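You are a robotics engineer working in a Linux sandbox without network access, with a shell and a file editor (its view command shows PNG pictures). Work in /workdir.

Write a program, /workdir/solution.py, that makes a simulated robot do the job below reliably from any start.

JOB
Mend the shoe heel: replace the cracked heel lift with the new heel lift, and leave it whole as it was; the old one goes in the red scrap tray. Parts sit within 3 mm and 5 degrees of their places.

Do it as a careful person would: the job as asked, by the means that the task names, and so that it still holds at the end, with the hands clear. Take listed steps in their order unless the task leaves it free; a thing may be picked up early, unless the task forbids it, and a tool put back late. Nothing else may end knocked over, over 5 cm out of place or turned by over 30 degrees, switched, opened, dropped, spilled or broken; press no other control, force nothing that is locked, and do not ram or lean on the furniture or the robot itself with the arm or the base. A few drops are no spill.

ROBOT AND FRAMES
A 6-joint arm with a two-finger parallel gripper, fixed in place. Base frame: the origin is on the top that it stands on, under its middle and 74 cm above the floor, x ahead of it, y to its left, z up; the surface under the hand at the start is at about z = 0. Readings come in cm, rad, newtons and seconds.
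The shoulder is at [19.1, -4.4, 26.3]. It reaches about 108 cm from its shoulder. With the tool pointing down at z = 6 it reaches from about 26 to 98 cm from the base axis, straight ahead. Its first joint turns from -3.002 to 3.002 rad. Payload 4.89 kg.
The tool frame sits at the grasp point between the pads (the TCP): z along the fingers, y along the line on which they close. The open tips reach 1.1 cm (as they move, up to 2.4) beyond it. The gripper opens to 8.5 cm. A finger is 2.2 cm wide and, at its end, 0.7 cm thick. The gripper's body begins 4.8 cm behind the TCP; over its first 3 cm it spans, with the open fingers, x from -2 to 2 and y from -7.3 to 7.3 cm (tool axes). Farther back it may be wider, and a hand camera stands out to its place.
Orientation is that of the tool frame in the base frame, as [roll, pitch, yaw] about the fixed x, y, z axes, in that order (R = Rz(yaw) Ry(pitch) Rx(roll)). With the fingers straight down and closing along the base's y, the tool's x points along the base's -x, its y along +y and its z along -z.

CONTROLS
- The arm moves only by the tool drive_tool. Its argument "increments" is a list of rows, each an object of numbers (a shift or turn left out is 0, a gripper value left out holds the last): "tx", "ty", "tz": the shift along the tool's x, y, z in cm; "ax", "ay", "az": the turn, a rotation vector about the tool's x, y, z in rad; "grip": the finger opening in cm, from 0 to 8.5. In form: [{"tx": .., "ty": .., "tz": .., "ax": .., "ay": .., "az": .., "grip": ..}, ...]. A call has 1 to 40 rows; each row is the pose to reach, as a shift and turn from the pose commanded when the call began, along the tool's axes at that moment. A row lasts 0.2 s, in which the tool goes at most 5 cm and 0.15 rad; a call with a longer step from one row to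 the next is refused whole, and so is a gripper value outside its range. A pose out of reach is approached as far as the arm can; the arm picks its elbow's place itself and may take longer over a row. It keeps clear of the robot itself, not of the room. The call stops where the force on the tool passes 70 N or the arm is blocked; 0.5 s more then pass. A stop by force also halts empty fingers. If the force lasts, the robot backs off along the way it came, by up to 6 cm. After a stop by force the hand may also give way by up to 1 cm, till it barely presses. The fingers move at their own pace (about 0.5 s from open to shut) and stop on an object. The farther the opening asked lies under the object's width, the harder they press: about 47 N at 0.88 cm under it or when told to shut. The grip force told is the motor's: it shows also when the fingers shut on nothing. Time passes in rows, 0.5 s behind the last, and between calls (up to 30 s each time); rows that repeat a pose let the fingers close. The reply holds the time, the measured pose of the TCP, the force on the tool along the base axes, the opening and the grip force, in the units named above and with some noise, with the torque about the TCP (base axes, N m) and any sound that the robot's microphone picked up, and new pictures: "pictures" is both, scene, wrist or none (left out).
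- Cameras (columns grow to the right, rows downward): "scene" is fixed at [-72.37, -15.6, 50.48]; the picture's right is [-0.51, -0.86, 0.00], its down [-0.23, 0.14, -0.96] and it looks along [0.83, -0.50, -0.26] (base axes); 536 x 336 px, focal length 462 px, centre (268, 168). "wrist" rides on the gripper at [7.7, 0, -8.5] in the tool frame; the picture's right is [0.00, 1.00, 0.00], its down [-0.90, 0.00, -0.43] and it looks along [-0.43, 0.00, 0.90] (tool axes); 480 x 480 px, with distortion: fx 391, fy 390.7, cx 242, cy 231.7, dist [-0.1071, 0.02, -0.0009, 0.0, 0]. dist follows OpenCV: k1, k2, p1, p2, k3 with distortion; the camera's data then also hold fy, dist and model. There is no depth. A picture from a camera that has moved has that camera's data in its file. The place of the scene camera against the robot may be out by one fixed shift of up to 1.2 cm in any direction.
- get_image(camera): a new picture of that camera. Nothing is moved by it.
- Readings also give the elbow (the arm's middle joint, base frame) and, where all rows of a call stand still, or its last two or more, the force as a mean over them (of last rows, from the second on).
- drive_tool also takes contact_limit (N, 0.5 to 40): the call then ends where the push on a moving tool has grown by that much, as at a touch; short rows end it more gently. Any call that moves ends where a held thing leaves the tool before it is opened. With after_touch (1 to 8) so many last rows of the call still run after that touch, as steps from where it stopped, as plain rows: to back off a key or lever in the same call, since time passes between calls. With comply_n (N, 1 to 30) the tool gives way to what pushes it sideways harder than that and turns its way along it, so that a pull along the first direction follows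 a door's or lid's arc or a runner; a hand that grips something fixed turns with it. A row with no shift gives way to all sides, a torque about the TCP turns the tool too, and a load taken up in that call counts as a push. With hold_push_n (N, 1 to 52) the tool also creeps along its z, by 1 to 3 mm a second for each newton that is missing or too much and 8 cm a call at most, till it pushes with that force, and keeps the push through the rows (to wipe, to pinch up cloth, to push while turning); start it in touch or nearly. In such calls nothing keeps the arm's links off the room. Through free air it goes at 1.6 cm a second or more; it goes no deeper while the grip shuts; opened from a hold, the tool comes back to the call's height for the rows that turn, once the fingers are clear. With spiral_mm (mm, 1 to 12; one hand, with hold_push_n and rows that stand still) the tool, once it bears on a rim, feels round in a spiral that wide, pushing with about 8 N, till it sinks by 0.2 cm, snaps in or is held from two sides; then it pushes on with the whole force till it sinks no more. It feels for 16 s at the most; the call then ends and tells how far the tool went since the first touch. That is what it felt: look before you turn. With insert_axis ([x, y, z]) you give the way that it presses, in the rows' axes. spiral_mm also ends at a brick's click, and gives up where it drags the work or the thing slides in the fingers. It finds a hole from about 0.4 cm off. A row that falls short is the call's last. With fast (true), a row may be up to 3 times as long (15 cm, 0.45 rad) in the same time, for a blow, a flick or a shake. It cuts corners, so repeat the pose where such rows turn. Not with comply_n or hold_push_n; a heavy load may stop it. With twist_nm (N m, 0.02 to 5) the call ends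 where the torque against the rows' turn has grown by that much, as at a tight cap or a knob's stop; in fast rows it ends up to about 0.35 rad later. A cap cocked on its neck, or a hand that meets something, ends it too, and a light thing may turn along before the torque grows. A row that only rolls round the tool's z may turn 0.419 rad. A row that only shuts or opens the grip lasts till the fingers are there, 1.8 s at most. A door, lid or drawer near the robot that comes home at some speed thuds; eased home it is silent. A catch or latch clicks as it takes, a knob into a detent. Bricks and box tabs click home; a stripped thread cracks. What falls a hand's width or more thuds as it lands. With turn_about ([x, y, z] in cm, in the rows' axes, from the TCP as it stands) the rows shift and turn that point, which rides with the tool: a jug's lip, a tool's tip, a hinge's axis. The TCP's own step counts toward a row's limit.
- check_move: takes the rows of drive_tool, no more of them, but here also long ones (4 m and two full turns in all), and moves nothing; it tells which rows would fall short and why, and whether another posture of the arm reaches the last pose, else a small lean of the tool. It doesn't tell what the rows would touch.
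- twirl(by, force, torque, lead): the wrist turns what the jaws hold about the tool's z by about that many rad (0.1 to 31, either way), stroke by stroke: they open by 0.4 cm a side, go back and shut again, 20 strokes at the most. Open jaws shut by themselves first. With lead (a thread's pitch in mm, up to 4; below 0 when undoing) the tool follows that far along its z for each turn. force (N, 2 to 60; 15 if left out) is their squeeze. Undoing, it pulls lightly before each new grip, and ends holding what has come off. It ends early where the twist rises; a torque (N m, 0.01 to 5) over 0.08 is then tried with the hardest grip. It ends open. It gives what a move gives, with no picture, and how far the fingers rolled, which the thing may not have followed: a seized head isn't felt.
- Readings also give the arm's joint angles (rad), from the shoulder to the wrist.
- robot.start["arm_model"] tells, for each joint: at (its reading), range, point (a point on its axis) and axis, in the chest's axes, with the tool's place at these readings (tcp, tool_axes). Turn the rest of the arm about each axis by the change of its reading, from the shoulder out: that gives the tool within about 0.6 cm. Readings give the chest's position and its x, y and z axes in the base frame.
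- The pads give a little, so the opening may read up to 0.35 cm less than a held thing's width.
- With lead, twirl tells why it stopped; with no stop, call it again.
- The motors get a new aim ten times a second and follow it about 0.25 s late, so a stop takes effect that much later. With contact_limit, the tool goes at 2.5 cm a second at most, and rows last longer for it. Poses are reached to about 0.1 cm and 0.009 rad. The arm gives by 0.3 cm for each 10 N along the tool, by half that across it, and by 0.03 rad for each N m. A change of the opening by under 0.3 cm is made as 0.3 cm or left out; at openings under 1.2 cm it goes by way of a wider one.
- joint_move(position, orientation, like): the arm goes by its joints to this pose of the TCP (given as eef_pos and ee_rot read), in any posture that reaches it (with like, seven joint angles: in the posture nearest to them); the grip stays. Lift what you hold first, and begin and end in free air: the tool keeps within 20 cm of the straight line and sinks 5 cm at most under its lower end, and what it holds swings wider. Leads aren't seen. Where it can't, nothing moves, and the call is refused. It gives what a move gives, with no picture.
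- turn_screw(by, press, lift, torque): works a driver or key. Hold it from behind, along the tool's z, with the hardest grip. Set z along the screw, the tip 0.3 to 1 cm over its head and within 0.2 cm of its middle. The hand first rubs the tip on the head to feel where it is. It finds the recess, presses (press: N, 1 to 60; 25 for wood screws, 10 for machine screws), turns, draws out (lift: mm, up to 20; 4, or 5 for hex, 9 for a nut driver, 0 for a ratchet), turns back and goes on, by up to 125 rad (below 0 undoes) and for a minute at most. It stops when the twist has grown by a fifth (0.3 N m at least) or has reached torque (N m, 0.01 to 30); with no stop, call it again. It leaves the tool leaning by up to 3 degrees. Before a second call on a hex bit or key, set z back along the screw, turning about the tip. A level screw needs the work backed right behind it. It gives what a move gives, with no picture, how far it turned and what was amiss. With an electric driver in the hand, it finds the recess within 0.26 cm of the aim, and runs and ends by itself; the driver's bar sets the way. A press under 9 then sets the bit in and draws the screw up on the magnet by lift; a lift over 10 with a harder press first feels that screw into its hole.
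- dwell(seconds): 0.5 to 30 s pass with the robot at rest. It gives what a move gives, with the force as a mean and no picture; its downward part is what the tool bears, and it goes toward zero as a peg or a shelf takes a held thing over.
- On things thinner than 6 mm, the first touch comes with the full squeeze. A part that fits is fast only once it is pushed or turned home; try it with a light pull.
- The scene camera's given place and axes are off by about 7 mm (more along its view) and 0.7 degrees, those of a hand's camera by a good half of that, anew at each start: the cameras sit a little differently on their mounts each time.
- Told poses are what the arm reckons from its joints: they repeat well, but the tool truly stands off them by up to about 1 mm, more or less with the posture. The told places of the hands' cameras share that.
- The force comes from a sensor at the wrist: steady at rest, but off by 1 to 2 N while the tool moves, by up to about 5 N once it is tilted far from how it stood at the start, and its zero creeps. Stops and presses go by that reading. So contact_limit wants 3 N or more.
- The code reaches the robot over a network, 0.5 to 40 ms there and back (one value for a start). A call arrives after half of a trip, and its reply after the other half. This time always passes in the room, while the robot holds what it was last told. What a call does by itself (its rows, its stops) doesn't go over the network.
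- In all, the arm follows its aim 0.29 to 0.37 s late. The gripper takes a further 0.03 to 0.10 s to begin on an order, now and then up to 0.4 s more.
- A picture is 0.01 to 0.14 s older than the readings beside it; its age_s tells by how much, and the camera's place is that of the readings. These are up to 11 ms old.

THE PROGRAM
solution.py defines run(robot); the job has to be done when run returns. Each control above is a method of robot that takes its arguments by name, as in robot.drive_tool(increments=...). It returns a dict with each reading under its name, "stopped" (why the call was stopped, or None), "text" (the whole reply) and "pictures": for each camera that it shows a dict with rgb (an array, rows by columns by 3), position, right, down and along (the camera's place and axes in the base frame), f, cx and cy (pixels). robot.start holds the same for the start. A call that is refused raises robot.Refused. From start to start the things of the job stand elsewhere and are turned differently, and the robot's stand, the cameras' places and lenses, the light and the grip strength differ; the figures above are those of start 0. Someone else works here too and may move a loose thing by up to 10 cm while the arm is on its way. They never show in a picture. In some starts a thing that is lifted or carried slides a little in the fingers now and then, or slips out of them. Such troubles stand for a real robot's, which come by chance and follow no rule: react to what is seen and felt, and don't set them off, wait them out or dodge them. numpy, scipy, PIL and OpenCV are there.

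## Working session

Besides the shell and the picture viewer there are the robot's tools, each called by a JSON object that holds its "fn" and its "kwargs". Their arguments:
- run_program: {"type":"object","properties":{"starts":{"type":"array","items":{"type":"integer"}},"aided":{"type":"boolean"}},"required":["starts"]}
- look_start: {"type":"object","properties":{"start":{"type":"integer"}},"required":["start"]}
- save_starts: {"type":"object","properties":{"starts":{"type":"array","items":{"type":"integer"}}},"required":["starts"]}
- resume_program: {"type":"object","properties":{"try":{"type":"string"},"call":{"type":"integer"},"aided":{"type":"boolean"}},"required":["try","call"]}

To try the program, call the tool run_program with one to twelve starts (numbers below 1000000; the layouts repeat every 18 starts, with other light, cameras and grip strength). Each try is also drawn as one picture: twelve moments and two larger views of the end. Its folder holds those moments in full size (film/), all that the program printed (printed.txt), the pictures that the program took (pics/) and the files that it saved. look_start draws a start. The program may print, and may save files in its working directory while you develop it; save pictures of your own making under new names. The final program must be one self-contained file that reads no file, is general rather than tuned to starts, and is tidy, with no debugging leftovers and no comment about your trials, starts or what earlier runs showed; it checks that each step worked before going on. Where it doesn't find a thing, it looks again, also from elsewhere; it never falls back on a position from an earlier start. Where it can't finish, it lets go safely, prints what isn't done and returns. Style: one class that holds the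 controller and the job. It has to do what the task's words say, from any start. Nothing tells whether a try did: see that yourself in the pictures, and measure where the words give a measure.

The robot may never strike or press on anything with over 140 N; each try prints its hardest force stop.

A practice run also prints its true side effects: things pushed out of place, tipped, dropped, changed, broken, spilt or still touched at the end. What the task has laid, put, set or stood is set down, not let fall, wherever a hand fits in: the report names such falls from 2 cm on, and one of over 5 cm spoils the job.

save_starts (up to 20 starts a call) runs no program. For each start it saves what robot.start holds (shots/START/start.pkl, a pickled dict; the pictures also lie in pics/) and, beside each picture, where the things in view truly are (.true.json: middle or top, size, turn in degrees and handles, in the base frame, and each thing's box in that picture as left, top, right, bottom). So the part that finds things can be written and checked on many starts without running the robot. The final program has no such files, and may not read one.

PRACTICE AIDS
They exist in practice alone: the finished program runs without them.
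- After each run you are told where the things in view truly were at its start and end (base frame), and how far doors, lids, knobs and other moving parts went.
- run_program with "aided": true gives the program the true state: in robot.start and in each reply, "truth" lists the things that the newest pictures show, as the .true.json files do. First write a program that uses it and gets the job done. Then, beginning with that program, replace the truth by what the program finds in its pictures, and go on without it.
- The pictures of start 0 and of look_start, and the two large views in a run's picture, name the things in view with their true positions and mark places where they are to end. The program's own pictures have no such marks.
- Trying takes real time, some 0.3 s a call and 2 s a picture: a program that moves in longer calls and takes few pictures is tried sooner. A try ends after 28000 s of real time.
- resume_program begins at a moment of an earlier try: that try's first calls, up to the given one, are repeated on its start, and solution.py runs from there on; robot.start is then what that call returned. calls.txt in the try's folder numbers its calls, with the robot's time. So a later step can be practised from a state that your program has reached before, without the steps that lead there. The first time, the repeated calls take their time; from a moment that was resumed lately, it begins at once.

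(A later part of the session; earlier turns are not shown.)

```bash
cd /workdir && sed -n 420,1000p src.py
```

```text
            way = pose(start[:3, 3] + share * shift, *(angles(start) + share * turn))
            change = between(start @ HAND_TO_TOOL, way @ HAND_TO_TOOL)
            values = [*change[:3, 3], *Rotation.from_matrix(change[:3, :3]).as_rotvec()]
            rows.append(dict(zip(("tx", "ty", "tz", "ax", "ay", "az"), map(float, values))))
        return rows

    def can_reach(self, goal):
        if abs(self.last_joint_at(goal)[0]) > 2.85:
            return False
        rows = self.rows_to(goal, 15.0, 0.8)
        if self.shoe is not None:
            rows = self.rows_to(raised(self.drawn_back(goal), 0.5), 15.0, 0.8) + rows[-1:]
        return "fall short" not in self.robot.check_move(increments=rows)["text"]

    def drive(self, rows, **options):
        """Run rows; tells whether a touch or a blockage ended them."""
        try:
            self.state = self.robot.drive_tool(increments=rows, **options)
        except self.robot.Refused as refusal:
            raise Trouble(f"a move was refused ({refusal})") from refusal
        self.fastened |= "snap" in self.state["text"]
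        emptied = "left the tool" in str(self.state["stopped"])
        if self.held and (emptied or self.state["gripper_width"] < 4.5):
            self.scrapped &= self.held != CRACKED
            raise self.lose(self.release(), "left the fingers")
        return bool(self.state["stopped"]) and not emptied

    def advance(self, goal, step, **options):
        """Go straight to the goal by `step` cm a row; tells whether something was met on the way."""
        for _ in range(4):
            rows = self.rows_to(goal, step)
            if self.drive((rows + rows[-1:] * 2)[:40], **options):
                return True
            if len(rows) <= 40 and np.linalg.norm(self.hand[:3, 3] - goal[:3, 3]) < 0.4:
                return False
        raise Trouble("the hand did not get where it should")

    def move(self, goal, step=3.0, **options):
        if self.advance(goal, step, **options):
            raise Trouble("something was in the hand's way")

    def descend(self, goal):
        self.move(goal, 0.5, contact_limit=6.0)

    def feel(self, goal):
        """Go slowly until something is touched; tells whether it was."""
        return self.advance(goal, 0.15, contact_limit=4.5)

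    def set_fingers(self, opening):
        self.drive([{"grip": float(opening)}] * 3)

    def drawn_back(self, goal):
        """The goal drawn back along the fingers till it lies above the shoe's height."""
        return goal @ pose((0.0, 0.0, max(0.0, self.table + TRAVEL_HEIGHT - goal[2, 3]) / goal[2, 2]))

    def rise(self):
        if self.hand[2, 3] < self.table + TRAVEL_HEIGHT - 0.5:
            self.move(self.drawn_back(self.hand), 1.5)

    def travel(self, goal):
        """Go over the shoe's height to the goal, or to above it if it lies lower."""
        self.rise()
        self.move(self.drawn_back(goal))

    # ----- what stands where -----

    def layer(self, index):
        """The pose of the heel's layer, counted from the sole."""
        return raised(self.shoe, SEAT_HEIGHT + (index + 1) * LIFT_THICKNESS)

    def fixtures(self):
        return np.vstack([apply(self.shoe, shoe_body(len(self.stack))), self.scenery])

    def obstacles(self, without=None):
        loose = [apply(place, tray_rim() if name == TRAY else lift_outline()[0])
                 for name, place in self.places.items() if name != without and name not in self.missing]
        return np.vstack([self.fixtures(), *loose])

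    def lose(self, name, what):
        """Note that a thing has to be looked for; returns the trouble to raise."""
        if name not in self.missing:
            self.missing.append(name)
        return Trouble(f"the {name} {what}")

    def release(self):
        """Note that the held part is now loose; returns its name."""
        part, self.held = self.held, None
        self.places[part] = self.hand @ self.in_hand
        return part

    def on_table(self, place):
        return place[2, 3] < self.table + LIFT_THICKNESS + 0.05

    def in_tray(self, place):
        x, y, z = between(self.places[TRAY], place)[:3, 3]
        return tray_distance(x, y) < -2 and z < -0.5

    def beside_heel(self):
        """A lift's pose next to the heel's top, on the robot's side of the shoe."""
        side = np.sign(between(self.shoe, np.eye(4))[1, 3])
        return self.layer(3) @ pose((0.0, 8.0 * side, 0.0))

    # ----- looking -----

    def look(self):
        """A picture from the hand's camera, with the fingers masked out."""
        view = make_view(self.robot.get_image(camera="wrist")["pictures"]["wrist"])
        view.camera = view.told @ self.mount
        rows, columns = np.indices(view.clear.shape)
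        middle, half_gap = view.lens[0, 2], 14 * self.state["gripper_width"] - 14
        view.clear[(rows > 262) & (abs(columns - middle) > half_gap) | (rows > 465)] = 0
        return view

    def below(self, view, level):
        """The view with all masked out that stands or is held well above a level."""
        points = self.fixtures()
        if self.held:
            face = apply(self.hand @ self.in_hand, lift_face(0.2))
            points = np.vstack([points, face, face - (0.0, 0.0, LIFT_THICKNESS)])
        points = points[points[:, 2] > level + 1.5]
        radii = 0.7 * view.lens[0, 0] / np.linalg.norm(points - view.camera[:3, 3], axis=1)
        clear = view.clear.copy()
        for (column, row), radius in zip(project(view, points), radii):
            cv2.circle(clear, (int(column), int(row)), int(radius), 0, -1)
        return SimpleNamespace(**{**vars(view), "clear": clear})

    def station(self, target, height, heading, slope=0.35):
        """The upright hand at a height from which the camera sees the target `slope` ahead per cm down."""
        ahead = CAMERA_BEHIND - slope * (height + CAMERA_ABOVE - target[2])
        return pose((target[0], target[1], height), heading) @ pose((ahead, 0.0, 0.0))

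    def look_at(self, target, earlier=()):
        """Look at a point past what stands about it, and from elsewhere than the earlier views."""
        fixtures = self.fixtures()
        above = fixtures[fixtures[:, 2] > target[2] + 1.5] - target
        height = max(self.table + TRAVEL_HEIGHT, target[2] + 8)
        choices = []
        for turn, slope in product(np.radians(np.arange(-180, 180, 30)), (0.2, 0.5, 0.8)):
            goal = self.station(target, height, angles(self.hand)[0] + turn, slope)
            camera = apply(goal, (-CAMERA_BEHIND, 0.0, CAMERA_ABOVE))
            line = (camera - target) / np.linalg.norm(camera - target)
            free = np.linalg.norm(np.cross(above, line), axis=1).min(initial=4.0)
            if all(np.linalg.norm(camera - view.camera[:3, 3]) > 0.5 * (camera - target)[2] for view in earlier):
                choices.append((0.3 * abs(self.last_joint_at(goal)[1]) + slope - free, goal))
        for goal in ranked(choices):
            if clearance(goal, WIDE, fixtures) > 2 and self.can_reach(goal):
                self.travel(goal)
                return [self.look()]
        return []

    # ----- surveying the shoe -----

    def shoe_hints(self):
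        """Places to look for the shoe: behind leather in the scene picture, then all round."""
        view = make_view(self.robot.start["pictures"]["scene"])
        leather = cv2.morphologyEx(np.uint8(likeness(view.colour, "upper") > 0.4), cv2.MORPH_OPEN, np.ones((3, 3)))
        _, _, stats, centres = cv2.connectedComponentsWithStats(leather)
        start = np.array(self.robot.start["eef_pos"])
        for blob, drop in product(1 + np.argsort(-stats[1:, cv2.CC_STAT_AREA])[:2], (27, 32, 22)):
            line = view.camera[:3, :3] @ sight_lines(view, [centres[blob]])[0]
            if line[2] < -0.05:
                yield view.camera[:3, 3] + line * (start[2] - drop - view.camera[2, 3]) / line[2]
        for turn in (0.0, -0.4, 0.4, -0.8, 0.8, -1.2, 1.2):
            for radius in (70, 50):
                heading = bearing(start) + turn
                yield np.array([radius * np.cos(heading), radius * np.sin(heading), start[2] - 27])

    def look_from_above(self, target):
        """Look at a point from no lower than the hand began, as closely as the arm reaches."""
        lowest = self.robot.start["eef_pos"][2]
        for back, extra in product((0, 8, 16, 24), (8, 0)):
            goal = self.station(target, lowest + extra, bearing(target), 0.42) @ pose((-back, 0, 0), 0, -back / 50)
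            if np.linalg.norm(goal[:2, 3]) > 35 and self.can_reach(goal):
                self.move(goal)
                return [self.look()]
        return []

    @staticmethod
    def match_shoe(views, centre, half, heights, yaws, step):
        """The best score of the tip and the sole at any of these heights, and the tip's pose."""
        shapes = [(TIP, lift_distance, 1.0), ("sole", sole_distance, 1.5)]
        return best(match(views, pose((*centre[:2], z)), half, step, shapes, yaws, 24.5) for z in heights)

    def find_shoe(self):
        """Get the shoe's pose to a cm or so."""
        heights = self.robot.start["eef_pos"][2] + HEEL_HEIGHT - np.arange(26.0, 51.0, 3.0)
        for hint in self.shoe_hints():
            views = self.look_from_above(hint)
            if not views:
                continue
            score, tip = self.match_shoe(views, hint, 30, heights, np.radians(np.arange(0, 360, 8)), 0.7)
            if score < 0.35:
                continue
            views += self.look_from_above(apply(tip, (8.0, 0.0, 0.0)))
            yaws = angles(tip)[0] + np.radians(np.arange(-12, 13, 2))
            score, tip = self.match_shoe(views, tip[:3, 3], 10, tip[2, 3] + np.arange(-7.0, 7.1), yaws, 0.4)
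            if score > 0.55:
                self.shoe = raised(tip, -HEEL_HEIGHT)
                self.survey_views = views
                return
        raise Trouble("the shoe was not found")

    def circle_heel(self):
        """Pictures of the heel and the table round it from many sides."""
        tip = apply(self.shoe, (0.0, 0.0, HEEL_HEIGHT))
        height, outward = self.table + SURVEY_HEIGHT, bearing(tip)
        leaning = pose((*tip[:2], height), outward) @ pose((-7.0, 0.0, 0.0), 0.0, -0.45)
        upright = [pose((*tip[:2], height), outward) @ pose((-2.0, 0.0, 0.0), turn)
                   for turn in (2.2, 1.1, 0.0, -1.1, -2.2, np.pi)]
        views = []
        for goal in [leaning] + sorted(upright, key=lambda goal: self.last_joint_at(goal)[0]):
            if self.can_reach(goal):
                self.move(goal)
                views.append(self.look())
        if len(views) < 4:
            raise Trouble("the heel is out of reach")
        return views

    def calibrate(self, views):
        """Work out how the camera truly sits on the hand; returns the points that several views show."""
        pairs = feature_pairs(views)
        if not pairs:
            raise Trouble("the pictures show too little to calibrate the camera by")
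        usual = np.array([0.4, 0.4, 0.4, 0.008, 0.008, 0.008])

        def misfit(error):
            misses = cross_lines(pairs, pose(error[:3], *error[3:]))[1] * views[0].lens[0, 0]
            return np.concatenate([misses, 0.3 * error / usual])

        error = np.zeros(6)
        for tolerance in (4.0, 1.5, 0.5):
            error = least_squares(misfit, error, loss="cauchy", f_scale=tolerance, x_scale=usual).x
        self.mount = pose(error[:3], *error[3:])
        for view in views:
            view.camera = view.told @ self.mount
        points, misses, spreads = cross_lines(pairs, self.mount)
        points = points[(abs(misses) < 0.002) & (spreads > 0.12)]
        if len(points) < 30:
            raise Trouble("the pictures show too little to calibrate the camera by")
        return points

    def map_scenery(self, points):
        """Keep the points that lie on tall things about the shoe, and fill the gaps between them."""
        points = points[(points[:, 2] > self.table + 2.8) & (points[:, 2] < self.table + 40)]
        points = points[cKDTree(apply(self.shoe, shoe_body())).query(points)[0] > 3.5]
        points = np.unique(np.round(points / 0.7), axis=0) * 0.7
        points = points[cKDTree(points).query_ball_point(points, 2.5, return_length=True) > 3]
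        gaps = points[cKDTree(points).query_pairs(8.0, output_type="ndarray")].mean(axis=1)
        self.scenery = np.unique(np.round(np.vstack([points, gaps])), axis=0)

    def measure_heel(self, views):
        """Get the shoe's pose to a millimetre from the outline of the tip and the dark lift."""
        tip = raised(self.shoe, HEEL_HEIGHT)
        yaws = angles(tip)[0] + np.radians(np.arange(-6, 7, 2))
        _, tip = self.match_shoe(views, tip[:3, 3], 2.5, tip[2, 3] + np.arange(-2.5, 2.6, 0.5), yaws, 0.2)
        for _ in range(2):
            share, tip = fit_lift(views, tip, (0.5, 0.5, 0.8, 0.1, 1e-4, 1e-4), 2 * LIFT_THICKNESS)
        if share < 0.5:
            raise Trouble("the heel's outline was not made out")
        self.shoe = raised(tip, -HEEL_HEIGHT)

    def touch_heel(self):
        """Touch the heel with the fingers nearly shut; returns the height of its top."""
        reach = np.interp(PRESSING, *FINGER_REACH)
        on_top = self.layer(len(self.stack) - 1) @ pose((0.1, 0.0, reach))
        self.travel(on_top)
        self.set_fingers(PRESSING)
        if not self.feel(raised(on_top, -1.2)):
            raise Trouble("the heel's top was not felt")
        return self.hand[2, 3] - reach

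    def survey(self):
        self.find_shoe()
        views = self.circle_heel()
        self.survey_views += views
        points = self.calibrate(self.survey_views)
        self.measure_heel(views)
        error = self.touch_heel() - HEEL_HEIGHT - self.table
        self.shoe = raised(self.shoe, error)
        self.mount = between(views[-1].told, raised(views[-1].camera, error))
        self.map_scenery(points)
        self.rise()

    # ----- finding loose things -----

    def spot(self, name, view):
        """The best match for a lift or the tray on the table in one view: its score and pose."""
        level = self.table + (TRAY_RIM if name == TRAY else LIFT_THICKNESS)
        camera, along = view.camera[:3, 3], view.camera[:3, 2]
        plane = pose(camera + along * (level - camera[2]) / along[2])
        shape, yaws, size = (((TRAY, tray_distance, 0.9), np.arange(0, 180, 3), 9.2) if name == TRAY
                             else ((name, lift_distance, 0.8), np.arange(0, 360, 10), 4.5))
        return match([self.below(view, level)], plane, camera[2] - level, 0.25, [shape], np.radians(yaws), size)

    def search_points(self, name):
        """Where to look for a thing: where it was last, then farther and farther from there."""
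        if name not in self.places:
            self.places[name] = best(self.spot(name, view) for view in self.survey_views)[1]
        last = np.array([*self.places[name][:2, 3], self.table + LIFT_THICKNESS])
        around = apply(self.shoe, grid((-20, -6, 8, 22), (-28, -10, 8), (LIFT_THICKNESS,)))
        return [last, *around[np.linalg.norm(around - last, axis=1).argsort()]]

    def find_tray(self):
        for target in self.search_points(TRAY):
            for _ in range(2):
                score, tray = best(self.spot(TRAY, view) for view in self.look_at(target))
                if score < 0.3:
                    break
                if score > 0.6 and np.linalg.norm(tray[:3, 3] - target) < 3:
                    self.places[TRAY] = tray
                    return True
                target = tray[:3, 3]
        return False

    def identify(self, part, views, guesses):
        """The part's pose as two views show it, or None if it lies near none of the guesses."""
        fits = [fit_resting(views, guess) for guess in guesses]
        share, place = best(fit for fit in fits if part in [colour_name(view, fit[1]) for view in views])
        return place if share > 0.55 else None

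    def match_levels(self, part, views, centre, half, heights):
        yaws = np.radians(np.arange(0, 360, 10))
        return [match(views, pose((*centre[:2], self.table + height)), half, 0.2, [(part, lift_distance, 0.8)],
                      yaws, 4.5) for height in heights]

    def find_on_shoe(self, part):
        middle = self.layer(2) @ pose((2.0, 0.0, 0.0))
        views = self.look_at(middle[:3, 3])
        views += self.look_at(middle[:3, 3], views)
        if len(views) < 2:
            return False
        guesses = [self.layer(index) for index in np.arange(len(self.stack), 3.6, 0.5)]
        matches = self.match_levels(part, views, middle[:3, 3], 7.0, np.arange(13.0, 17.1))
        place = self.identify(part, views, guesses + [guess for score, guess in matches if score > 0.2])
        if place is None:
            return False
        self.places[part] = place
        error = between(self.layer(len(self.stack)), place)
        if np.linalg.norm(error[:3, 3]) < 0.35 and abs(angles(error)).max() < 0.1:
            self.stack.append(part)
            del self.places[part]
        return True

    def find_on_table(self, part):
        for target in self.search_points(part):
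            views = self.look_at(target)
            score, guess = best(self.spot(part, view) for view in views)
            if score < 0.3:
                continue
            if np.linalg.norm(guess[:3, 3] - target) > 4:
                views = self.look_at(guess[:3, 3])
            views = [self.below(view, guess[2, 3]) for view in views + self.look_at(guess[:3, 3], views)]
            if len(views) < 2:
                continue
            _, guess = best(self.match_levels(part, views, guess[:3, 3], 2.0, (0.5, 1.0, 1.5, 2.0, 2.5, 3.0)))
            place = self.identify(part, views, [raised(guess, 0.4)])
            if place is not None:
                flat = pose((*place[:2, 3], self.table + LIFT_THICKNESS), angles(place)[0])
                self.places[part] = flat if place[2, 3] < flat[2, 3] + 0.22 else place
                return True
        return False

    def locate(self, name):
        """Look for a missing thing."""
        self.rise()
        if not self.held:
            self.set_fingers(WIDE)
        if name == TRAY:
            found = self.find_tray()
        elif name in self.places and np.linalg.norm(between(self.layer(3), self.places[name])[:3, 3]) < 8:
            found = self.find_on_shoe(name) or self.find_on_table(name)
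        else:
            found = self.find_on_table(name) or self.find_on_shoe(name)
        if not found:
            raise Trouble(f"the {name} was not found")
        self.missing.remove(name)

    # ----- handling lifts -----

    def choose_grasp(self, part):
        """The hand's pose for a loose part, upright and from the round end where there is room; or None."""
        obstacles, choices = self.obstacles(without=part), []
        reach = np.interp(2 * LIFT_RADIUS, *FINGER_REACH)
        for quarter, lean in product(range(4), (0.0, -0.25, 0.25, -0.5, 0.5)):
            tips = pose((0.0 if quarter % 2 else GRIP_AHEAD, 0.0, GRIP_ABOVE - reach + 1.1 * abs(np.sin(lean))))
            grasp = self.places[part] @ tips @ pose(yaw=quarter * np.pi / 2, pitch=lean) @ pose((0.0, 0.0, reach))
            room = clearance(grasp, OPEN, obstacles)
            if room > 0:
                choices.append(((0.0, 0.25, 0.2, 0.25)[quarter] + 0.5 * abs(lean) - min(room, 1.0), grasp))
        return next(filter(self.can_reach, ranked(choices)), None)

    def drag(self, part):
        """Slide a part toward free room, with the fingers pressed on its top."""
        top, obstacles = self.places[part][:3, 3], self.obstacles(without=part)
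        turns = np.radians(np.arange(0, 360, 30))
        near = cKDTree(obstacles[:, :2])
        _, way = best((near.query(top[:2] + np.outer((0.4, 1.0), way[:2]))[0].sum(), way)
                      for way in 4.0 * np.column_stack([np.cos(turns), np.sin(turns), 0 * turns]))
        choices = []
        for heading, lean in product(turns, (0.0, 0.3, 0.6)):
            touch = pose(top, heading, lean) @ pose((0.0, 0.0, np.interp(PRESSING, *FINGER_REACH)))
            room = min(clearance(goal, PRESSING, obstacles) for goal in (touch, pose(way) @ touch))
            if room > 0:
                choices.append((0.5 * lean - min(room, 1.5), touch))
        touch = next(filter(self.can_reach, ranked(choices)), None)
        if touch is not None:
            self.travel(touch)
            self.set_fingers(PRESSING)
            self.descend(touch @ pose((0.0, 0.0, 2.0)))
            if self.feel(touch @ pose((0.0, 0.0, -0.5))):
                self.drive([{}] * 3 + self.rows_to(pose(way) @ self.hand, 0.3), hold_push_n=6)
                self.places[part] = pose(way) @ self.places[part]

    def grip(self, part, place):
        self.set_fingers(GRIPPING)
        if not 4.6 < self.state["gripper_width"] < 5.5:
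            self.set_fingers(OPEN)
            raise Trouble(f"the {part} was not gripped")
        self.held, self.in_hand = part, centred(between(self.hand, place))

    def check_top(self):
        """Make sure from above the heel that its top layer is the one it should be."""
        part, place = self.stack[-1], self.layer(len(self.stack) - 1)
        if colour_name(self.look(), place) != part:
            self.places[self.stack.pop()] = place
            raise self.lose(part, "is not on top of the heel")

    def grip_top(self):
        place = self.layer(len(self.stack) - 1)
        self.travel(place @ GRASP)
        self.set_fingers(OPEN)
        self.check_top()
        self.descend(place @ GRASP)
        self.grip(self.stack[-1], place)
        self.stack.pop()

    def take_off(self):
        """Pull the top layer off the pins."""
        self.grip_top()
        self.fastened = False
        self.move(raised(self.hand, 2.0), 0.2 if self.held == TIP else 0.5)
        self.travel(self.beside_heel() @ GRASP)

    def pick_up(self, part):
        """Pick up a loose part."""
        grasp = self.choose_grasp(part)
        self.missing.append(part)
        if grasp is None:
            self.drag(part)
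            raise Trouble(f"the hand had no room at the {part}")
        hold = between(self.places[part], grasp)
        self.travel(grasp)
        self.set_fingers(OPEN)
        self.descend(grasp @ pose((0.0, 0.0, 4.5)))
        view = self.below(self.look(), self.places[part][2, 3])
        share, place = fit_lift([view], self.places[part], (0.4, 0.4, 1e-3, 0.15, 1e-4, 1e-4))
        if share < 0.5 or colour_name(view, place) != part:
            raise Trouble(f"the {part} is not where it was")
        self.descend(place @ hold)
        self.grip(part, place)
        self.missing.remove(part)
        del self.places[part]
        self.rise()

    def set_down(self, goal, opening):
        """Lower the held part till it is borne, with the hand about at the goal, and let go."""
        self.descend(goal @ pose((0.0, 0.0, 1.8)))
        if not self.feel(raised(goal, -1.2)):
            raise Trouble(f"nothing bore the {self.held}")
        part = self.release()
        if self.hand[2, 3] > goal[2, 3] + 0.3:
            self.missing.append(part)
        self.set_fingers(opening)
        self.rise()

    def parking_spots(self):
        """Poses for the held part on free table, those near the heel and the robot first."""
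        obstacles = self.obstacles()
        near = cKDTree(np.vstack([obstacles, *self.taken_spots])[:, :2])
        spots = grid(np.arange(-18.0, 24.1, 2.0), np.arange(-28.0, 28.1, 2.0), (LIFT_THICKNESS,))
        views = [self.below(view, self.table) for view in self.survey_views]
        base = between(self.shoe, np.eye(4))[:3, 3]
        for spot in ranked((np.linalg.norm(spot) + 0.4 * np.linalg.norm(spot - base), spot) for spot in spots):
            if near.query(apply(self.shoe, spot)[:2])[0] < 7.5:
                continue
            for yaw in (0.0, 0.8, -0.8):
                place = self.shoe @ pose(spot, yaw)
                hands = [place @ np.linalg.inv(self.in_hand), place @ GRASP]
                ground = apply(raised(place, -LIFT_THICKNESS), lift_face(1.5))
                if (any(is_bare(view, ground) for view in views)
                        and all(clearance(hand, OPEN, obstacles) > 1.2 and self.can_reach(hand) for hand in hands)):
                    yield place
                    break

    def park(self):
        """Set the held part down on a bare spot of the table."""
        part, place = self.held, next(self.parking_spots(), None)
        if place is None:
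            self.taken_spots = []
            raise Trouble("no free spot was found on the table")
        goal = place @ np.linalg.inv(self.in_hand)
        self.travel(goal)
        self.taken_spots.append(place[:3, 3])
        if not is_bare(self.below(self.look(), self.table), apply(raised(place, -LIFT_THICKNESS), lift_face(1.0))):
            raise Trouble("a spot on the table was not free")
        self.set_down(goal, OPEN)
        self.taken_spots.pop()
        self.places[part] = place

    def scrap(self):
        """Set the cracked lift down in the tray."""
        self.missing.append(TRAY)
        self.locate(TRAY)
        obstacles, choices = self.obstacles(), []
        for x, y, yaw in product((-2, -1, 0, 1, 2), (-0.8, 0, 0.8), np.radians(np.arange(0, 360, 30))):
            place = pose((x, y, TRAY_FLOOR + LIFT_THICKNESS - TRAY_RIM), yaw)
            goal = self.places[TRAY] @ place @ np.linalg.inv(self.in_hand)
            inside = -tray_distance(*apply(place, lift_outline()[0]).T[:2]).max() - 0.5
            room = min(clearance(goal, EASED, obstacles), inside)
            if room > 0:
                choices.append((0.05 * abs(self.last_joint_at(goal)[1]) - min(room, 1.2), goal))
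        goal = next(filter(self.can_reach, ranked(choices)), None)
        if goal is None:
            raise Trouble("the hand has no room at the tray")
        self.travel(goal)
        self.set_down(goal, EASED)
        self.scrapped = True
        self.missing = [TRAY, CRACKED]

    def holds_well(self):
        """Whether the held part lies in the fingers so that it can go on the pins."""
        error = GRASP @ self.in_hand
        return abs(error[0, 3]) < 0.8 and abs(error[2, 3]) < 0.3 and abs(angles(error)).max() < 0.1

    def put_on(self):
        """Thread the held part on the pins."""
        self.travel(self.beside_heel() @ GRASP)
        share, seen = fit_lift([self.look()], self.hand @ self.in_hand, (0.5, 0.2, 0.05, 1e-4, 0.1, 1e-4))
        if share > 0.4:
            self.in_hand = centred(between(self.hand, seen))
        if share <= 0.4 or not self.holds_well():
            raise Trouble(f"the {self.held} has shifted in the fingers")
        goal = self.layer(len(self.stack)) @ np.linalg.inv(self.in_hand)
        self.travel(goal)
        self.descend(raised(goal, PIN_HEIGHT + 0.8 - SEAT_HEIGHT - len(self.stack) * LIFT_THICKNESS))
        self.feel(raised(goal, -0.5))
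        if self.hand[2, 3] - goal[2, 3] > 0.32:
            self.drive([{}] * 3, hold_push_n=8, spiral_mm=4)
        if self.hand[2, 3] - goal[2, 3] > 0.32:
            raise Trouble(f"the {self.held} did not go on the pins")
        self.stack.append(self.held)
        self.held = None
        self.set_fingers(OPEN)
        self.rise()
        self.check_top()

    def press_home(self):
        """Press the tip on till it snaps home; if no snap is heard, try it with a light pull."""
        if self.touch_heel() < self.table + HEEL_HEIGHT + 0.4:
            for _ in range(8):
                if self.fastened or self.state["wrist_force"][2] > 50:
                    break
                self.drive([{"tz": 0.1 * row} for row in range(1, 5)])
        self.rise()
        if not self.fastened:
            self.grip_top()
            self.fastened = self.advance(raised(self.hand, 0.8), 0.05, contact_limit=4.0)
            if not self.fastened:
                raise Trouble(f"the {TIP} did not snap home")
            self.stack.append(self.held)
            self.held = None
            self.set_fingers(OPEN)
            self.rise()

    def inspect(self):
        """Make sure that the heel stands as high as it did, and look at the tray once more."""
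        error = self.touch_heel() - self.table - HEEL_HEIGHT
        self.rise()
        self.set_fingers(WIDE)
        if abs(error) > 0.25:
            self.fastened = False
```

```bash
cd /workdir && cat dev/spy.py dev/build.sh dev/lib.py dev/drops.py dev/sum.sh; ls; ls dev; ls runs 2>/dev/null | tail -30
```

```text
# ---------------- development wrapper ----------------
import pickle as _pk, time as _time, traceback as _tb
_log = open('log.txt', 'w')
_DROP = DROPRATE
_rng = np.random.default_rng()
_S = SimpleNamespace(n=0, t=0.0, depth=0, truth={}, job=None)
def _fmt(x):
    if isinstance(x, np.ndarray) and x.shape == (4, 4):
        j = _S.job
        if j is not None and j.shoe is not None and np.linalg.norm(x[:3, 3]) > 15:
            x = between(j.shoe, x); tag = 'S'
        else: tag = 'B'
        return tag + '[%.2f %.2f %.2f|%.1f %.1f %.1f]' % (*x[:3, 3], *np.degrees(angles(x)))
    if isinstance(x, np.ndarray): return str(x.round(2)) if x.size < 7 else 'arr%s' % (x.shape,)
    if isinstance(x, (float, np.floating)): return '%.2f' % x
    if isinstance(x, SimpleNamespace): return 'view%s' % getattr(x, 'n', '')
    if isinstance(x, (list, tuple)): return '(' + ', '.join(_fmt(y) for y in x[:8]) + ')'
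    if callable(x): return x.__name__
    return str(x)
def _say(*a):
    _log.write('%3d %5.0f ' % (_S.n, _S.t) + ' ' * _S.depth + ' '.join(a) + '\n'); _log.flush()
class _Spy:
    def __init__(s, r):
        s.r = r; s.start = r.start; s.Refused = r.Refused
        _pk.dump(dict(r.start), open('start.pkl', 'wb'))
    def __getattr__(s, name):
        f = getattr(s.r, name)
        def g(**k):
            j = _S.job
            if _DROP and name == 'drive_tool' and j.held and 'hold_push_n' not in k:
                rows = k['increments']
                length = np.linalg.norm([rows[-1].get(a, 0) for a in ('tx', 'ty', 'tz')])
                lateral = np.hypot(rows[-1].get('tx', 0), rows[-1].get('ty', 0)) > 3
                near = np.linalg.norm(between(j.shoe, j.hand)[:2, 3]) < 9
                if length > 1.5 and j.hand[2, 3] > j.table + 8 and _rng.random() < _DROP * (1.0 if lateral and near else 0.25):
                    i = _rng.integers(len(rows) - 2)
                    f(increments=rows[:i] + [dict(r, grip=5.7) for r in rows[i:i + 2]]); f(increments=[{'grip': 5.7}] * 3)
                    k = dict(increments=[{'grip': 4.0}] * 2); _S.n += 2
                    _say('INJECTED DROP', j.held, _fmt(j.hand), 'row', str(i), 'of', str(len(rows)))
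            out = f(**k); _S.n += 1; _S.t = out.get('time_s', _S.t)
            for t in out.get('truth') or []:
                if 'centre' in t and ('heel lift' in t['name'] or 'tip' in t['name'] or 'tray' in t['name']):
                    v = (t['centre'], t['yaw'], t.get('tilt'))
                    if name == 'get_image' and _S.job.held and _S.job.held in t['name']:
                        _say('   TRUE IN HAND', _fmt(between(_S.job.hand, pose(np.add(t['centre'], (0, 0, 0.5)), np.radians(t['yaw'])))), 'tilt', str(t.get('tilt')))
                    elif name == 'get_image' and _S.truth.get(t['name']) != v:
                        _S.truth[t['name']] = v
                        _say('   TRUTH', t['name'], _fmt(pose(np.add(t['centre'], (0, 0, t['size'][2] / 2)), np.radians(t['yaw']))), 'tilt', str(v[2]))
            if name == 'get_image':
                j = _S.job
                _pk.dump(dict(pictures=out['pictures'], truth=out.get('truth'), tool={a: b for a, b in j.state.items() if a != 'pictures'},
                              job={a: getattr(j, a) for a in ('mount', 'shoe', 'held', 'in_hand', 'places', 'stack', 'scenery')}), open('v%03d.pkl' % _S.n, 'wb'))
            elif name != 'check_move':
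                extra = [x[:70] for x in out['text'].split('\n') if x.startswith(('heard', 'stopped', 'out of'))]
                if extra or abs(np.array(out['wrist_force'])).max() > 6:
                    _say('   *', name, _fmt(pose(out['eef_pos'], *out['ee_rot'][::-1]) @ HAND_TO_TOOL), 'F', str(out['wrist_force']), 'w', str(out['gripper_width']), str(out['grasp_force']), str(extra))
            return out
        return g
def _wrap(f, name, method):
    def g(*a, **k):
        shown = a[1:] if method else a
        head = name + _fmt(shown)
        if name in _OPEN: _say(head); _S.depth += 1
        t = _time.process_time()
        try: out = f(*a, **k)
        except Exception as e:
            if name in _OPEN: _S.depth -= 1
            _say(name, 'RAISED', repr(e)); raise
        if name in _OPEN: _S.depth -= 1
        if name == 'spot' and a[2].n < 34: return out
        if name == 'look': out.n = _S.n; return out
        dt = _time.process_time() - t
        if name not in _OPEN or out is not None: _say(name if name in _OPEN else head, '->', _fmt(out), '(%.1fs)' % dt if dt > 1 else '')
        if name == 'survey': _say('mount', _fmt(a[0].mount), 'scenery', str(len(a[0].scenery)))
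        if name in ('grip', 'put_on'): _say('in_hand', _fmt(a[0].in_hand), 'hand', _fmt(a[0].hand))
        if name == 'locate': _say('place', _fmt(a[0].places.get(a[1])), str(a[0].stack))
        if name in ('find_shoe', 'measure_heel', 'survey'): _say('shoe', str(a[0].shoe[:3, 3].round(2)), '%.1f' % np.degrees(angles(a[0].shoe)[0]))
        return out
    return g
_QUIET = {'hand', 'table', 'last_joint_at', 'rows_to', 'can_reach', 'drive', 'move', 'set_fingers', 'rise', 'travel', 'station', 'shoe_hints', 'clearance', 'obstacles', 'feel', 'run', 'layer', 'is_bare', 'search_points', 'levels', 'room_for', 'heard', 'drawn_back', 'descend', 'fixtures', 'lose', 'release', 'in_tray', 'below', 'parking_spots', 'work', 'holds_well', 'map_scenery', 'advance', 'on_table', 'beside_heel', 'is_settled', 'match_levels', 'grip_top', 'check_top'}
_LEAF = {'look', 'match_shoe', 'look_from_above', 'calibrate', 'touch_heel', 'look_at', 'spot', 'choose_grasp', 'grip'}
_OPEN = set()
for _n, _f in list(vars(HeelMender).items()):
    if _n.startswith('_') or _n in _QUIET: continue
    if _n not in _LEAF: _OPEN.add(_n)
    if isinstance(_f, staticmethod): setattr(HeelMender, _n, staticmethod(_wrap(_f.__func__, _n, False)))
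    elif callable(_f): setattr(HeelMender, _n, _wrap(_f, _n, True))
_fit = fit_lift
def fit_lift(views, guess, *a, **k):
    out = _fit(views, guess, *a, **k)
    if len(views) == 1: _say('fit', _fmt(views), _fmt(guess), '->', _fmt(out))
    return out
_fr = fit_resting
def fit_resting(views, guess):
    out = _fr(views, guess); _say('rest', _fmt(views), _fmt(guess), '->', _fmt(out)); return out
_cn = colour_name
def colour_name(view, place):
    out = _cn(view, place)
    px = project(view, apply(place, lift_face(-0.5))); c = sample(view.colour, px)[sample(view.clear, px) > 0.99]
    _say('colour', _fmt(np.median(c, axis=0)) if len(c) else '', str(out)); return out
def run(robot):
    _S.job = HeelMender(_Spy(robot))
    _S.job.run()
cd /workdir; cat src.py dev/spy.py | sed "s/DROPRATE/${1:-0}/" > solution.py; python3 -m py_compile solution.py
import sys, pickle, numpy as np, cv2
sys.path.insert(0,'/workdir')
import src
from src import *
def view(run,n):
    d=pickle.load(open('/workdir/runs/%s/v%03d.pkl'%(run,n),'rb'))
    class R: 
        start=d['tool']
        def get_image(s,camera): return d
    j=HeelMender(R()); vars(j).update(d['job'])
    v=j.look(); v.truth=d['truth']; v.job=j
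    return v
def truth(v,name):
    for t in v.truth:
        if name in t['name'] and 'centre' in t: return pose(np.add(t['centre'],(0,0,t['size'][2]/2)),np.radians(t['yaw']))
def draw(v,places,scale=3,half=90,gain=1.5):
    c=project(v,places[0][None,:3,3])[0]
    M=np.float32([[scale,0,(half-c[0])*scale],[0,scale,(half-c[1])*scale]])
    im=cv2.warpAffine(np.clip(v.rgb*gain*(0.6+0.4*v.clear[...,None]),0,255).astype(np.uint8),M,(2*half*scale,)*2,flags=cv2.INTER_CUBIC)[...,::-1].copy()
    for p,col in zip(places,[(0,255,0),(255,0,255),(255,255,0)]):
        for dz in (0,1):
            for q in project(v,apply(p,lift_outline()[0]-(0,0,dz))):
                cv2.circle(im,tuple(np.round(M@[*q,1]).astype(int)),1,col,-1)
    return im
def S(v,p): 
    x=between(v.job.shoe,p); return '[%.2f %.2f %.2f|%.1f %.1f %.1f]'%(*x[:3,3],*np.degrees(angles(x)))
import sys,re
for r in sys.argv[1:]:
    L=open('runs/%s/log.txt'%r).read().split('\n'); print('==',r,L[-2][:10])
    prev=None
    for i,l in enumerate(L):
        m=re.search(r'RAISED Trouble\((.*)\)$',l)
        if not m or (prev==(l[:4],m[1])): continue
        prev=(l[:4],m[1]); t=m[1].strip('\'"')
        line=l[:4]+t
        part=re.search(r'(rubber heel tip|\w+ heel lift)',t)
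        if part and ('left the' in t or 'no room' in t or 'not where' in t):
            for k in L[i:]:
                if 'TRUTH' in k and part[1] in k and '->' not in line: line+=' -> '+k[k.index('S['):]
                if re.search(r'^\s*\d+\s+\d+ place ',k): line+=' => '+k[k.index('place')+6:].split(" ['")[0].split(' []')[0]; break
                if 'not found' in k: break
        print(line.replace(' heel lift','').replace('left the fingers','fell').replace('rubber heel ',''))
for r in "$@"; do echo "== $r $(tail -1 runs/$r/log.txt | cut -c1-10)"; grep -E "RAISED|heard: [^ps]|spiral|force stop|passed" runs/$r/log.txt | awk '{k=$0; sub(/^ *[0-9]+ +[0-9]+ +[a-z_]+ /,"",k); if(k!=p) print; p=k}' | cut -c1-170; done
__pycache__
dev
pics
runs
sheet.py
shots
solution.py
src.py
start0
view
ba.py
base.py
build.sh
cloud.py
col.py
drops.py
geo.py
hold.py
lib.py
m1.py
m2.py
m3.py
resid.py
spy.py
src_v1.py
src_v2.py
sum.sh
tile.py
009_start1
009_start10
009_start13
009_start14
009_start15
009_start16
009_start3
009_start6
010_start0
010_start1
011_start0
011_start1
011_start2
011_start3
011_start4
011_start5
012_start0
012_start1
012_start3
012_start4
012_start5
012_start6
012_start7
012_start8
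013_start10
013_start11
013_start12
013_start13
013_start14
013_start9
```

```bash
cd /workdir && sed -n 1000,1060p src.py; python3 dev/drops.py 013_start9 013_start10 013_start11 013_start12 013_start13 013_start14 | cut -c1-170
```

```text
            self.fastened = False
            raise Trouble("the heel is not as high as it was")
        self.check_top()
        self.inspected = True
        self.missing = [TRAY, CRACKED]

    # ----- the job -----

    def is_settled(self, name):
        place = self.places[name]
        return name == TRAY or self.on_table(place) or name == CRACKED and self.in_tray(place)

    def work(self):
        """Do the next thing that is to be done; tells whether there was one."""
        if self.held:
            self.park()
        elif self.missing:
            self.locate(self.missing[0])
        elif not all(map(self.is_settled, self.places)):
            self.pick_up(best((place[2, 3], name) for name, place in self.places.items() if not self.is_settled(name))[1])
        elif tuple(self.stack) != NEW_STACK[:len(self.stack)]:
            self.take_off()
            if self.held == CRACKED:
                self.scrap()
        elif not (self.scrapped and self.in_tray(self.places[CRACKED])):
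            self.pick_up(CRACKED)
            self.scrap()
        elif len(self.stack) < len(NEW_STACK):
            self.pick_up(NEW_STACK[len(self.stack)])
            if self.holds_well():
                self.put_on()
        elif not self.fastened:
            self.press_home()
        elif not self.inspected:
            self.inspect()
        else:
            return False
        return True

    def run(self):
        self.survey()
        self.missing = [TRAY, NEW]
        setbacks, last = 0, []
        while setbacks < 25 and (len(last) < 3 or len(set(last[-3:])) > 1 or 'left' in last[-1]):
            try:
                if not self.work():
                    return
            except Trouble as trouble:
                print(trouble)
                setbacks += 1
                last.append(str(trouble))


def run(robot):
    HeelMender(robot).run()
== 013_start9 234   296 
 52 the tip fell -> S[-3.81 -12.87 1.81|48.7 0.0 0.0] tilt 164 => S[-3.66 -12.95 1.54|47.5 2.1 13.5]
 91 the dark fell -> S[-7.86 -3.93 1.11|1.7 0.0 0.0] tilt 0 => S[-7.79 -4.01 1.00|1.5 0.0 0.0]
127 the cracked fell -> S[8.88 -18.74 1.10|-140.3 -0.0 -0.0] tilt 180 => S[8.87 -18.84 1.00|-49.5 0.0 -0.0]
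157 the cracked is not where it was => S[8.92 -18.92 1.00|-45.6 0.0 -0.0]
188 the cracked is not where it was => S[8.99 -18.84 1.00|-48.4 0.0 -0.0]
234 the cracked is not where it was
== 013_start10 2626   526
 47 the tip fell -> S[0.02 -0.03 15.91|0.1 0.0 -0.0] tilt 0 => None
 68 the tip fell -> S[-4.47 -11.34 1.02|-101.9 -0.0 -0.0] tilt 0 => S[-4.47 -11.32 1.00|-101.8 -0.0 -0.0]
 91 the dark fell -> S[2.63 -11.33 1.02|-4.9 0.0 -0.0] tilt 0 => S[2.57 -11.38 1.00|-5.1 0.0 -0.0]
127 the cracked fell -> S[-2.47 -6.54 1.72|-8.9 0.0 -0.0] tilt 166 => S[-2.37 -6.75 2.06|-7.9 13.2 14.5]
148 the cracked was not gripped
170 the cracked fell => S[-10.91 3.85 1.00|5.3 0.0 -0.0]
221 the new fell -> S[0.02 -0.03 12.81|0.1 0.0 -0.0] tilt 0 => None
234 the pale is not where it was => S[5.80 -18.43 1.00|-1.7 0.0 -0.0]
1050no free spot was found on the table
1838no free spot was found on the table
2626no free spot was found on the table
== 013_start11 231   344 
 52 the tip fell -> S[3.61 -10.60 1.08|-165.2 -0.0 0.0] tilt 0 => S[3.64 -10.59 1.00|-165.2 -0.0 0.0]
 70 the dark fell => None
102 the pale fell -> S[-0.06 0.01 13.89|-1.2 0.0 -0.0] tilt 0 => None
136 the cracked fell -> S[-0.89 -11.69 1.59|42.8 0.0 0.0] tilt 12 => S[-0.87 -11.81 1.94|43.0 0.0 0.0]
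152 the cracked was not gripped
165 the cracked is not where it was => S[-1.12 -11.59 1.80|43.3 -8.6 6.9]
181 the cracked is not where it was => S[-1.13 -11.40 1.93|42.6 0.0 0.0]
198 the cracked was not gripped
215 the cracked was not gripped
231 the cracked was not gripped
== 013_start12 272   402 
 65 the dark fell => S[-18.59 -3.88 1.00|178.9 -0.0 0.0]
112 the cracked fell => S[0.15 0.01 13.15|-0.5 10.5 0.7]
127 the cracked was not gripped
147 the cracked fell => S[17.11 -10.67 2.40|179.7 -0.0 0.0]
172 the cracked is not where it was => S[1.85 -6.89 2.01|117.4 0.0 0.0]
188 the cracked was not gripped
204 the cracked was not gripped
217 the cracked is not where it was => S[0.43 -7.28 2.04|114.7 0.0 0.0]
233 the cracked was not gripped
246 the cracked is not where it was => S[-0.24 -7.55 2.08|113.7 0.0 0.0]
259 the cracked is not where it was => S[-0.22 -7.53 2.05|114.1 0.0 0.0]
272 the cracked is not where it was
== 013_start13 777   414 
 65 the dark fell -> S[0.16 -5.77 3.07|169.0 0.0 -0.0] tilt 160 => S[0.24 -5.74 2.99|169.7 -1.7 19.2]
 78 the hand had no room at the dark -> S[4.16 -5.48 2.87|170.0 0.0 -0.0] tilt 166 => S[4.19 -5.59 2.68|168.8 -0.0 10.7]
 99 the dark fell -> S[-1.05 -11.27 1.47|118.0 -0.0 -0.0] tilt 180 => S[-1.02 -11.37 1.39|117.9 -0.0 -0.0]
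148 the cracked fell => S[0.16 -0.04 13.08|0.1 10.2 0.5]
417 no free spot was found on the table
597 no free spot was found on the table
777 no free spot was found on the table
== 013_start14 408   638 
 65 the dark fell -> S[0.02 -0.07 14.93|-1.8 -0.0 0.0] tilt 0 => S[0.09 0.02 15.23|-3.3 11.0 -0.9]
 80 the dark was not gripped
101 the dark fell -> S[-0.95 -8.47 1.12|-5.8 -0.0 0.0] tilt 0 => S[-0.97 -8.48 1.00|-5.8 -0.0 0.0]
139 the cracked fell -> S[4.05 -9.16 1.13|173.2 0.0 -0.0] tilt 180 => S[17.04 -10.42 2.40|0.2 -0.0 0.0]
158 the cracked is not where it was => S[4.05 -9.04 1.00|173.2 0.0 -0.0]
170 something was in the hand's way
183 the cracked is not where it was => S[4.04 -9.18 1.00|173.2 0.0 -0.0]
195 something was in the hand's way
208 the cracked is not where it was => S[4.04 -9.10 1.00|173.0 0.0 -0.0]
220 something was in the hand's way
233 the cracked is not where it was => S[4.04 -9.17 1.00|173.1 0.0 -0.0]
245 something was in the hand's way
258 the cracked is not where it was => S[4.04 -9.09 1.00|173.0 0.0 -0.0]
270 something was in the hand's way
283 the cracked is not where it was => S[4.05 -9.19 1.00|173.1 0.0 -0.0]
295 something was in the hand's way
308 the cracked is not where it was => S[4.05 -9.17 1.00|173.1 0.0 -0.0]
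320 something was in the hand's way
333 the cracked is not where it was => S[4.03 -9.09 1.00|173.0 0.0 -0.0]
345 something was in the hand's way
358 the cracked is not where it was => S[4.04 -9.17 1.00|173.0 0.0 -0.0]
370 something was in the hand's way
383 the cracked is not where it was => S[4.04 -9.10 1.00|172.9 0.0 -0.0]
395 something was in the hand's way
408 the cracked is not where it was
```

View /workdir/start0/pics/000_wrist.png

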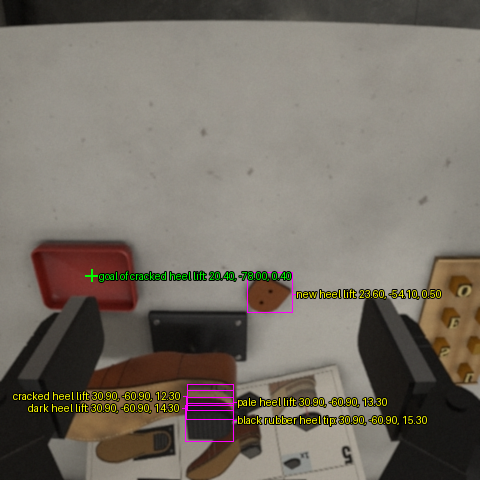

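View /workdir/start0/pics/000_scene.png

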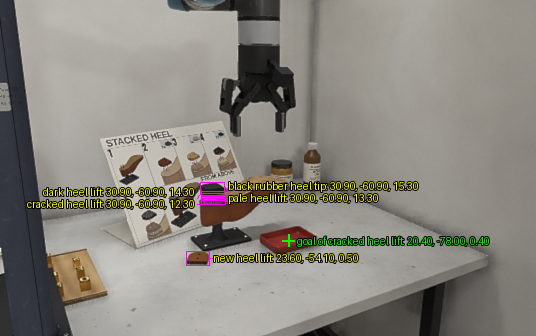

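```bash
cd /workdir && cp src.py dev/src_v3.py && sh dev/build.sh 0 && echo built
```

```text
built
```

{"fn": "run_program", "kwargs": {"starts": [2,9,10,15,16,17], "aided": true}}

```text
start 2: the program ran to its end; ended at 383 s after 222 calls; force stops 0; side effects: none; picture: runs/014_start2/film.png
truly, at the start (base frame, cm): new heel lift middle [46.1, -35.2, 0.5], turned 81.0 degrees; pale heel lift middle [64.9, -28.3, 13.3], turned -45.0 degrees; dark heel lift middle [64.9, -28.3, 14.3], turned -45.0 degrees; black rubber heel tip middle [64.9, -28.3, 15.3], turned -45.0 degrees; cracked heel lift middle [64.9, -28.3, 12.3], turned -45.0 degrees; heel scrap top [69.6, -47.8, 0.4], turned -45.0 degrees
truly, at the end (base frame, cm): new heel lift middle [64.9, -28.3, 12.3], turned -46.0 degrees; pale heel lift middle [64.9, -28.2, 13.3], turned -45.0 degrees; dark heel lift middle [64.9, -28.2, 14.3], turned -45.0 degrees; black rubber heel tip middle [64.9, -28.3, 15.3], turned -45.0 degrees; cracked heel lift middle [69.0, -48.3, 0.9], turned 15.0 degrees; heel scrap top [69.6, -47.8, 0.4], turned -45.0 degrees; red scrap tray middle [69.6, -47.8, 1.2], turned -45.0 degrees; leaflet middle [78.1, -8.6, 13.3], turned -40.0 degrees; type board middle [38.5, -4.0, 0.6], turned -45.0 degrees
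the dark heel lift is not where it was

start 9: the program ran to its end; ended at 407 s after 237 calls; force stops 0; side effects: none; picture: runs/014_start9/film.png
truly, at the start (base frame, cm): new heel lift middle [63.1, -36.2, 14.5], turned -179.0 degrees; pale heel lift middle [67.2, -47.2, 27.3], turned -135.0 degrees; dark heel lift middle [67.2, -47.2, 28.3], turned -135.0 degrees; black rubber heel tip middle [67.2, -47.2, 29.3], turned -135.0 degrees; cracked heel lift middle [67.2, -47.2, 26.3], turned -135.0 degrees; heel scrap top [47.7, -51.9, 14.4], turned -135.0 degrees
truly, at the end (base frame, cm): new heel lift middle [67.2, -47.2, 26.3], turned -135.0 degrees; pale heel lift middle [67.1, -47.2, 27.3], turned -135.0 degrees; dark heel lift middle [67.2, -47.2, 28.3], turned -134.0 degrees; black rubber heel tip middle [67.2, -47.2, 29.3], turned -135.0 degrees; cracked heel lift middle [47.1, -51.1, 14.9], turned -75.0 degrees; heel scrap top [47.7, -51.9, 14.4], turned -135.0 degrees; red scrap tray middle [47.7, -51.9, 15.2], turned -135.0 degrees; leaflet middle [83.6, -66.6, 27.3], turned -130.0 degrees; letter o type middle [83.9, -17.0, 16.0], turned -135.0 degrees; letter e type middle [87.7, -20.8, 16.0], turned -135.0 degrees; letter s type middle [91.5, -24.6, 16.0], turned -135.0 degrees; type board middle [91.5, -20.8, 14.6], turned -135.0 degrees
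the new heel lift left the fingers
the pale heel lift is not where it was

start 10: the program ran to its end; ended at 391 s after 223 calls; force stops 0; side effects: none; picture: runs/014_start10/film.png
truly, at the start (base frame, cm): new heel lift middle [69.6, 29.2, 14.5], turned -30.0 degrees; pale heel lift middle [75.9, 14.1, 27.3], turned -90.0 degrees; dark heel lift middle [75.9, 14.1, 28.3], turned -90.0 degrees; black rubber heel tip middle [75.9, 14.1, 29.3], turned -90.0 degrees; cracked heel lift middle [75.9, 14.1, 26.3], turned -90.0 degrees; heel scrap top [65.4, -3.0, 14.4], turned -90.0 degrees
truly, at the end (base frame, cm): new heel lift middle [75.9, 14.1, 26.3], turned -90.0 degrees; pale heel lift middle [75.9, 14.1, 27.3], turned -90.0 degrees; dark heel lift middle [75.9, 14.1, 28.3], turned -90.0 degrees; black rubber heel tip middle [75.9, 14.1, 29.3], turned -90.0 degrees; cracked heel lift middle [64.7, -3.1, 14.9], turned -30.0 degrees; heel scrap top [65.4, -3.0, 14.4], turned -90.0 degrees; red scrap tray middle [65.4, -3.0, 15.2], turned -90.0 degrees; leaflet middle [93.6, 4.3, 27.3], turned -97.0 degrees; letter e type middle [71.7, 47.3, 16.0], turned -90.0 degrees; letter s type middle [77.1, 47.3, 16.0], turned -90.0 degrees; type board middle [74.4, 50.0, 14.6], turned -90.0 degrees
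the new heel lift was not gripped

start 15: the program ran to its end; ended at 425 s after 242 calls; force stops 0; side effects: none; picture: runs/014_start15/film.png
truly, at the start (base frame, cm): new heel lift middle [78.1, -35.5, 14.5], turned -139.0 degrees; pale heel lift middle [67.2, -33.1, 27.3], turned -135.0 degrees; dark heel lift middle [67.2, -33.1, 28.3], turned -135.0 degrees; black rubber heel tip middle [67.2, -33.1, 29.3], turned -135.0 degrees; cracked heel lift middle [67.2, -33.1, 26.3], turned -135.0 degrees; heel scrap top [47.7, -37.8, 14.4], turned -135.0 degrees
truly, at the end (base frame, cm): new heel lift middle [67.2, -33.1, 26.3], turned -135.0 degrees; pale heel lift middle [67.2, -33.1, 27.3], turned -135.0 degrees; dark heel lift middle [67.1, -33.1, 28.3], turned -135.0 degrees; black rubber heel tip middle [67.2, -33.1, 29.3], turned -135.0 degrees; cracked heel lift middle [47.3, -37.1, 14.9], turned -75.0 degrees; heel scrap top [47.7, -37.8, 14.4], turned -135.0 degrees; red scrap tray middle [47.7, -37.8, 15.2], turned -135.0 degrees; leaflet middle [88.2, -47.3, 27.3], turned -132.0 degrees
the new heel lift was not gripped

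start 16: the program ran to its end; ended at 371 s after 216 calls; force stops 0; side effects: none; picture: runs/014_start16/film.png
truly, at the start (base frame, cm): new heel lift middle [63.8, -27.1, 14.5], turned 35.0 degrees; pale heel lift middle [70.7, -50.8, 27.3], turned -135.0 degrees; dark heel lift middle [70.7, -50.8, 28.3], turned -135.0 degrees; black rubber heel tip middle [70.7, -50.8, 29.3], turned -135.0 degrees; cracked heel lift middle [70.7, -50.8, 26.3], turned -135.0 degrees; heel scrap top [64.6, -42.3, 14.4], turned 33.0 degrees
truly, at the end (base frame, cm): new heel lift middle [70.7, -50.8, 26.3], turned -135.0 degrees; pale heel lift middle [70.7, -50.8, 27.3], turned -135.0 degrees; dark heel lift middle [70.7, -50.8, 28.3], turned -135.0 degrees; black rubber heel tip middle [70.7, -50.8, 29.3], turned -135.0 degrees; cracked heel lift middle [64.5, -42.3, 14.9], turned -57.0 degrees; heel scrap top [64.6, -42.3, 14.4], turned 33.0 degrees; red scrap tray middle [64.6, -42.3, 15.2], turned 33.0 degrees; letter o type middle [87.4, -20.5, 16.0], turned -135.0 degrees; letter e type middle [91.2, -24.3, 16.0], turned -135.0 degrees; letter s type middle [95.0, -28.1, 16.0], turned -135.0 degrees; letter m type middle [91.2, -16.7, 16.0], turned -135.0 degrees; type board middle [95.0, -24.3, 14.6], turned -135.0 degrees; letter d type middle [95.0, -20.5, 16.0], turned -135.0 degrees; blank type space middle [98.9, -24.3, 15.8], turned -135.0 degrees; letter l type middle [102.7, -28.1, 16.0], turned -135.0 degrees; leaflet middle [84.6, -68.6, 27.3], turned -147.0 degrees

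start 17: the program ran to its end; ended at 381 s after 220 calls; force stops 0; side effects: none; picture: runs/014_start17/film.png
truly, at the start (base frame, cm): new heel lift middle [77.3, -25.2, 14.5], turned 101.0 degrees; pale heel lift middle [63.6, -43.7, 27.3], turned -135.0 degrees; dark heel lift middle [63.6, -43.7, 28.3], turned -135.0 degrees; black rubber heel tip middle [63.6, -43.7, 29.3], turned -135.0 degrees; cracked heel lift middle [63.6, -43.7, 26.3], turned -135.0 degrees; heel scrap top [44.1, -48.4, 14.4], turned -135.0 degrees; red scrap tray middle [44.1, -48.4, 15.2], turned -135.0 degrees
truly, at the end (base frame, cm): new heel lift middle [63.6, -43.7, 26.3], turned -134.0 degrees; pale heel lift middle [63.7, -43.7, 27.3], turned -135.0 degrees; dark heel lift middle [63.7, -43.7, 28.3], turned -135.0 degrees; black rubber heel tip middle [63.6, -43.7, 29.3], turned -135.0 degrees; cracked heel lift middle [43.7, -47.8, 14.9], turned -75.0 degrees; heel scrap top [44.1, -48.4, 14.4], turned -135.0 degrees; red scrap tray middle [44.1, -48.4, 15.2], turned -135.0 degrees; leaflet middle [80.9, -55.6, 27.3], turned -117.0 degrees; letter o type middle [80.3, -13.4, 16.0], turned -135.0 degrees; letter e type middle [84.1, -17.2, 16.0], turned -135.0 degrees; letter s type middle [88.0, -21.1, 16.0], turned -135.0 degrees; type board middle [88.0, -17.2, 14.6], turned -135.0 degrees
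the pale heel lift is not where it was
```

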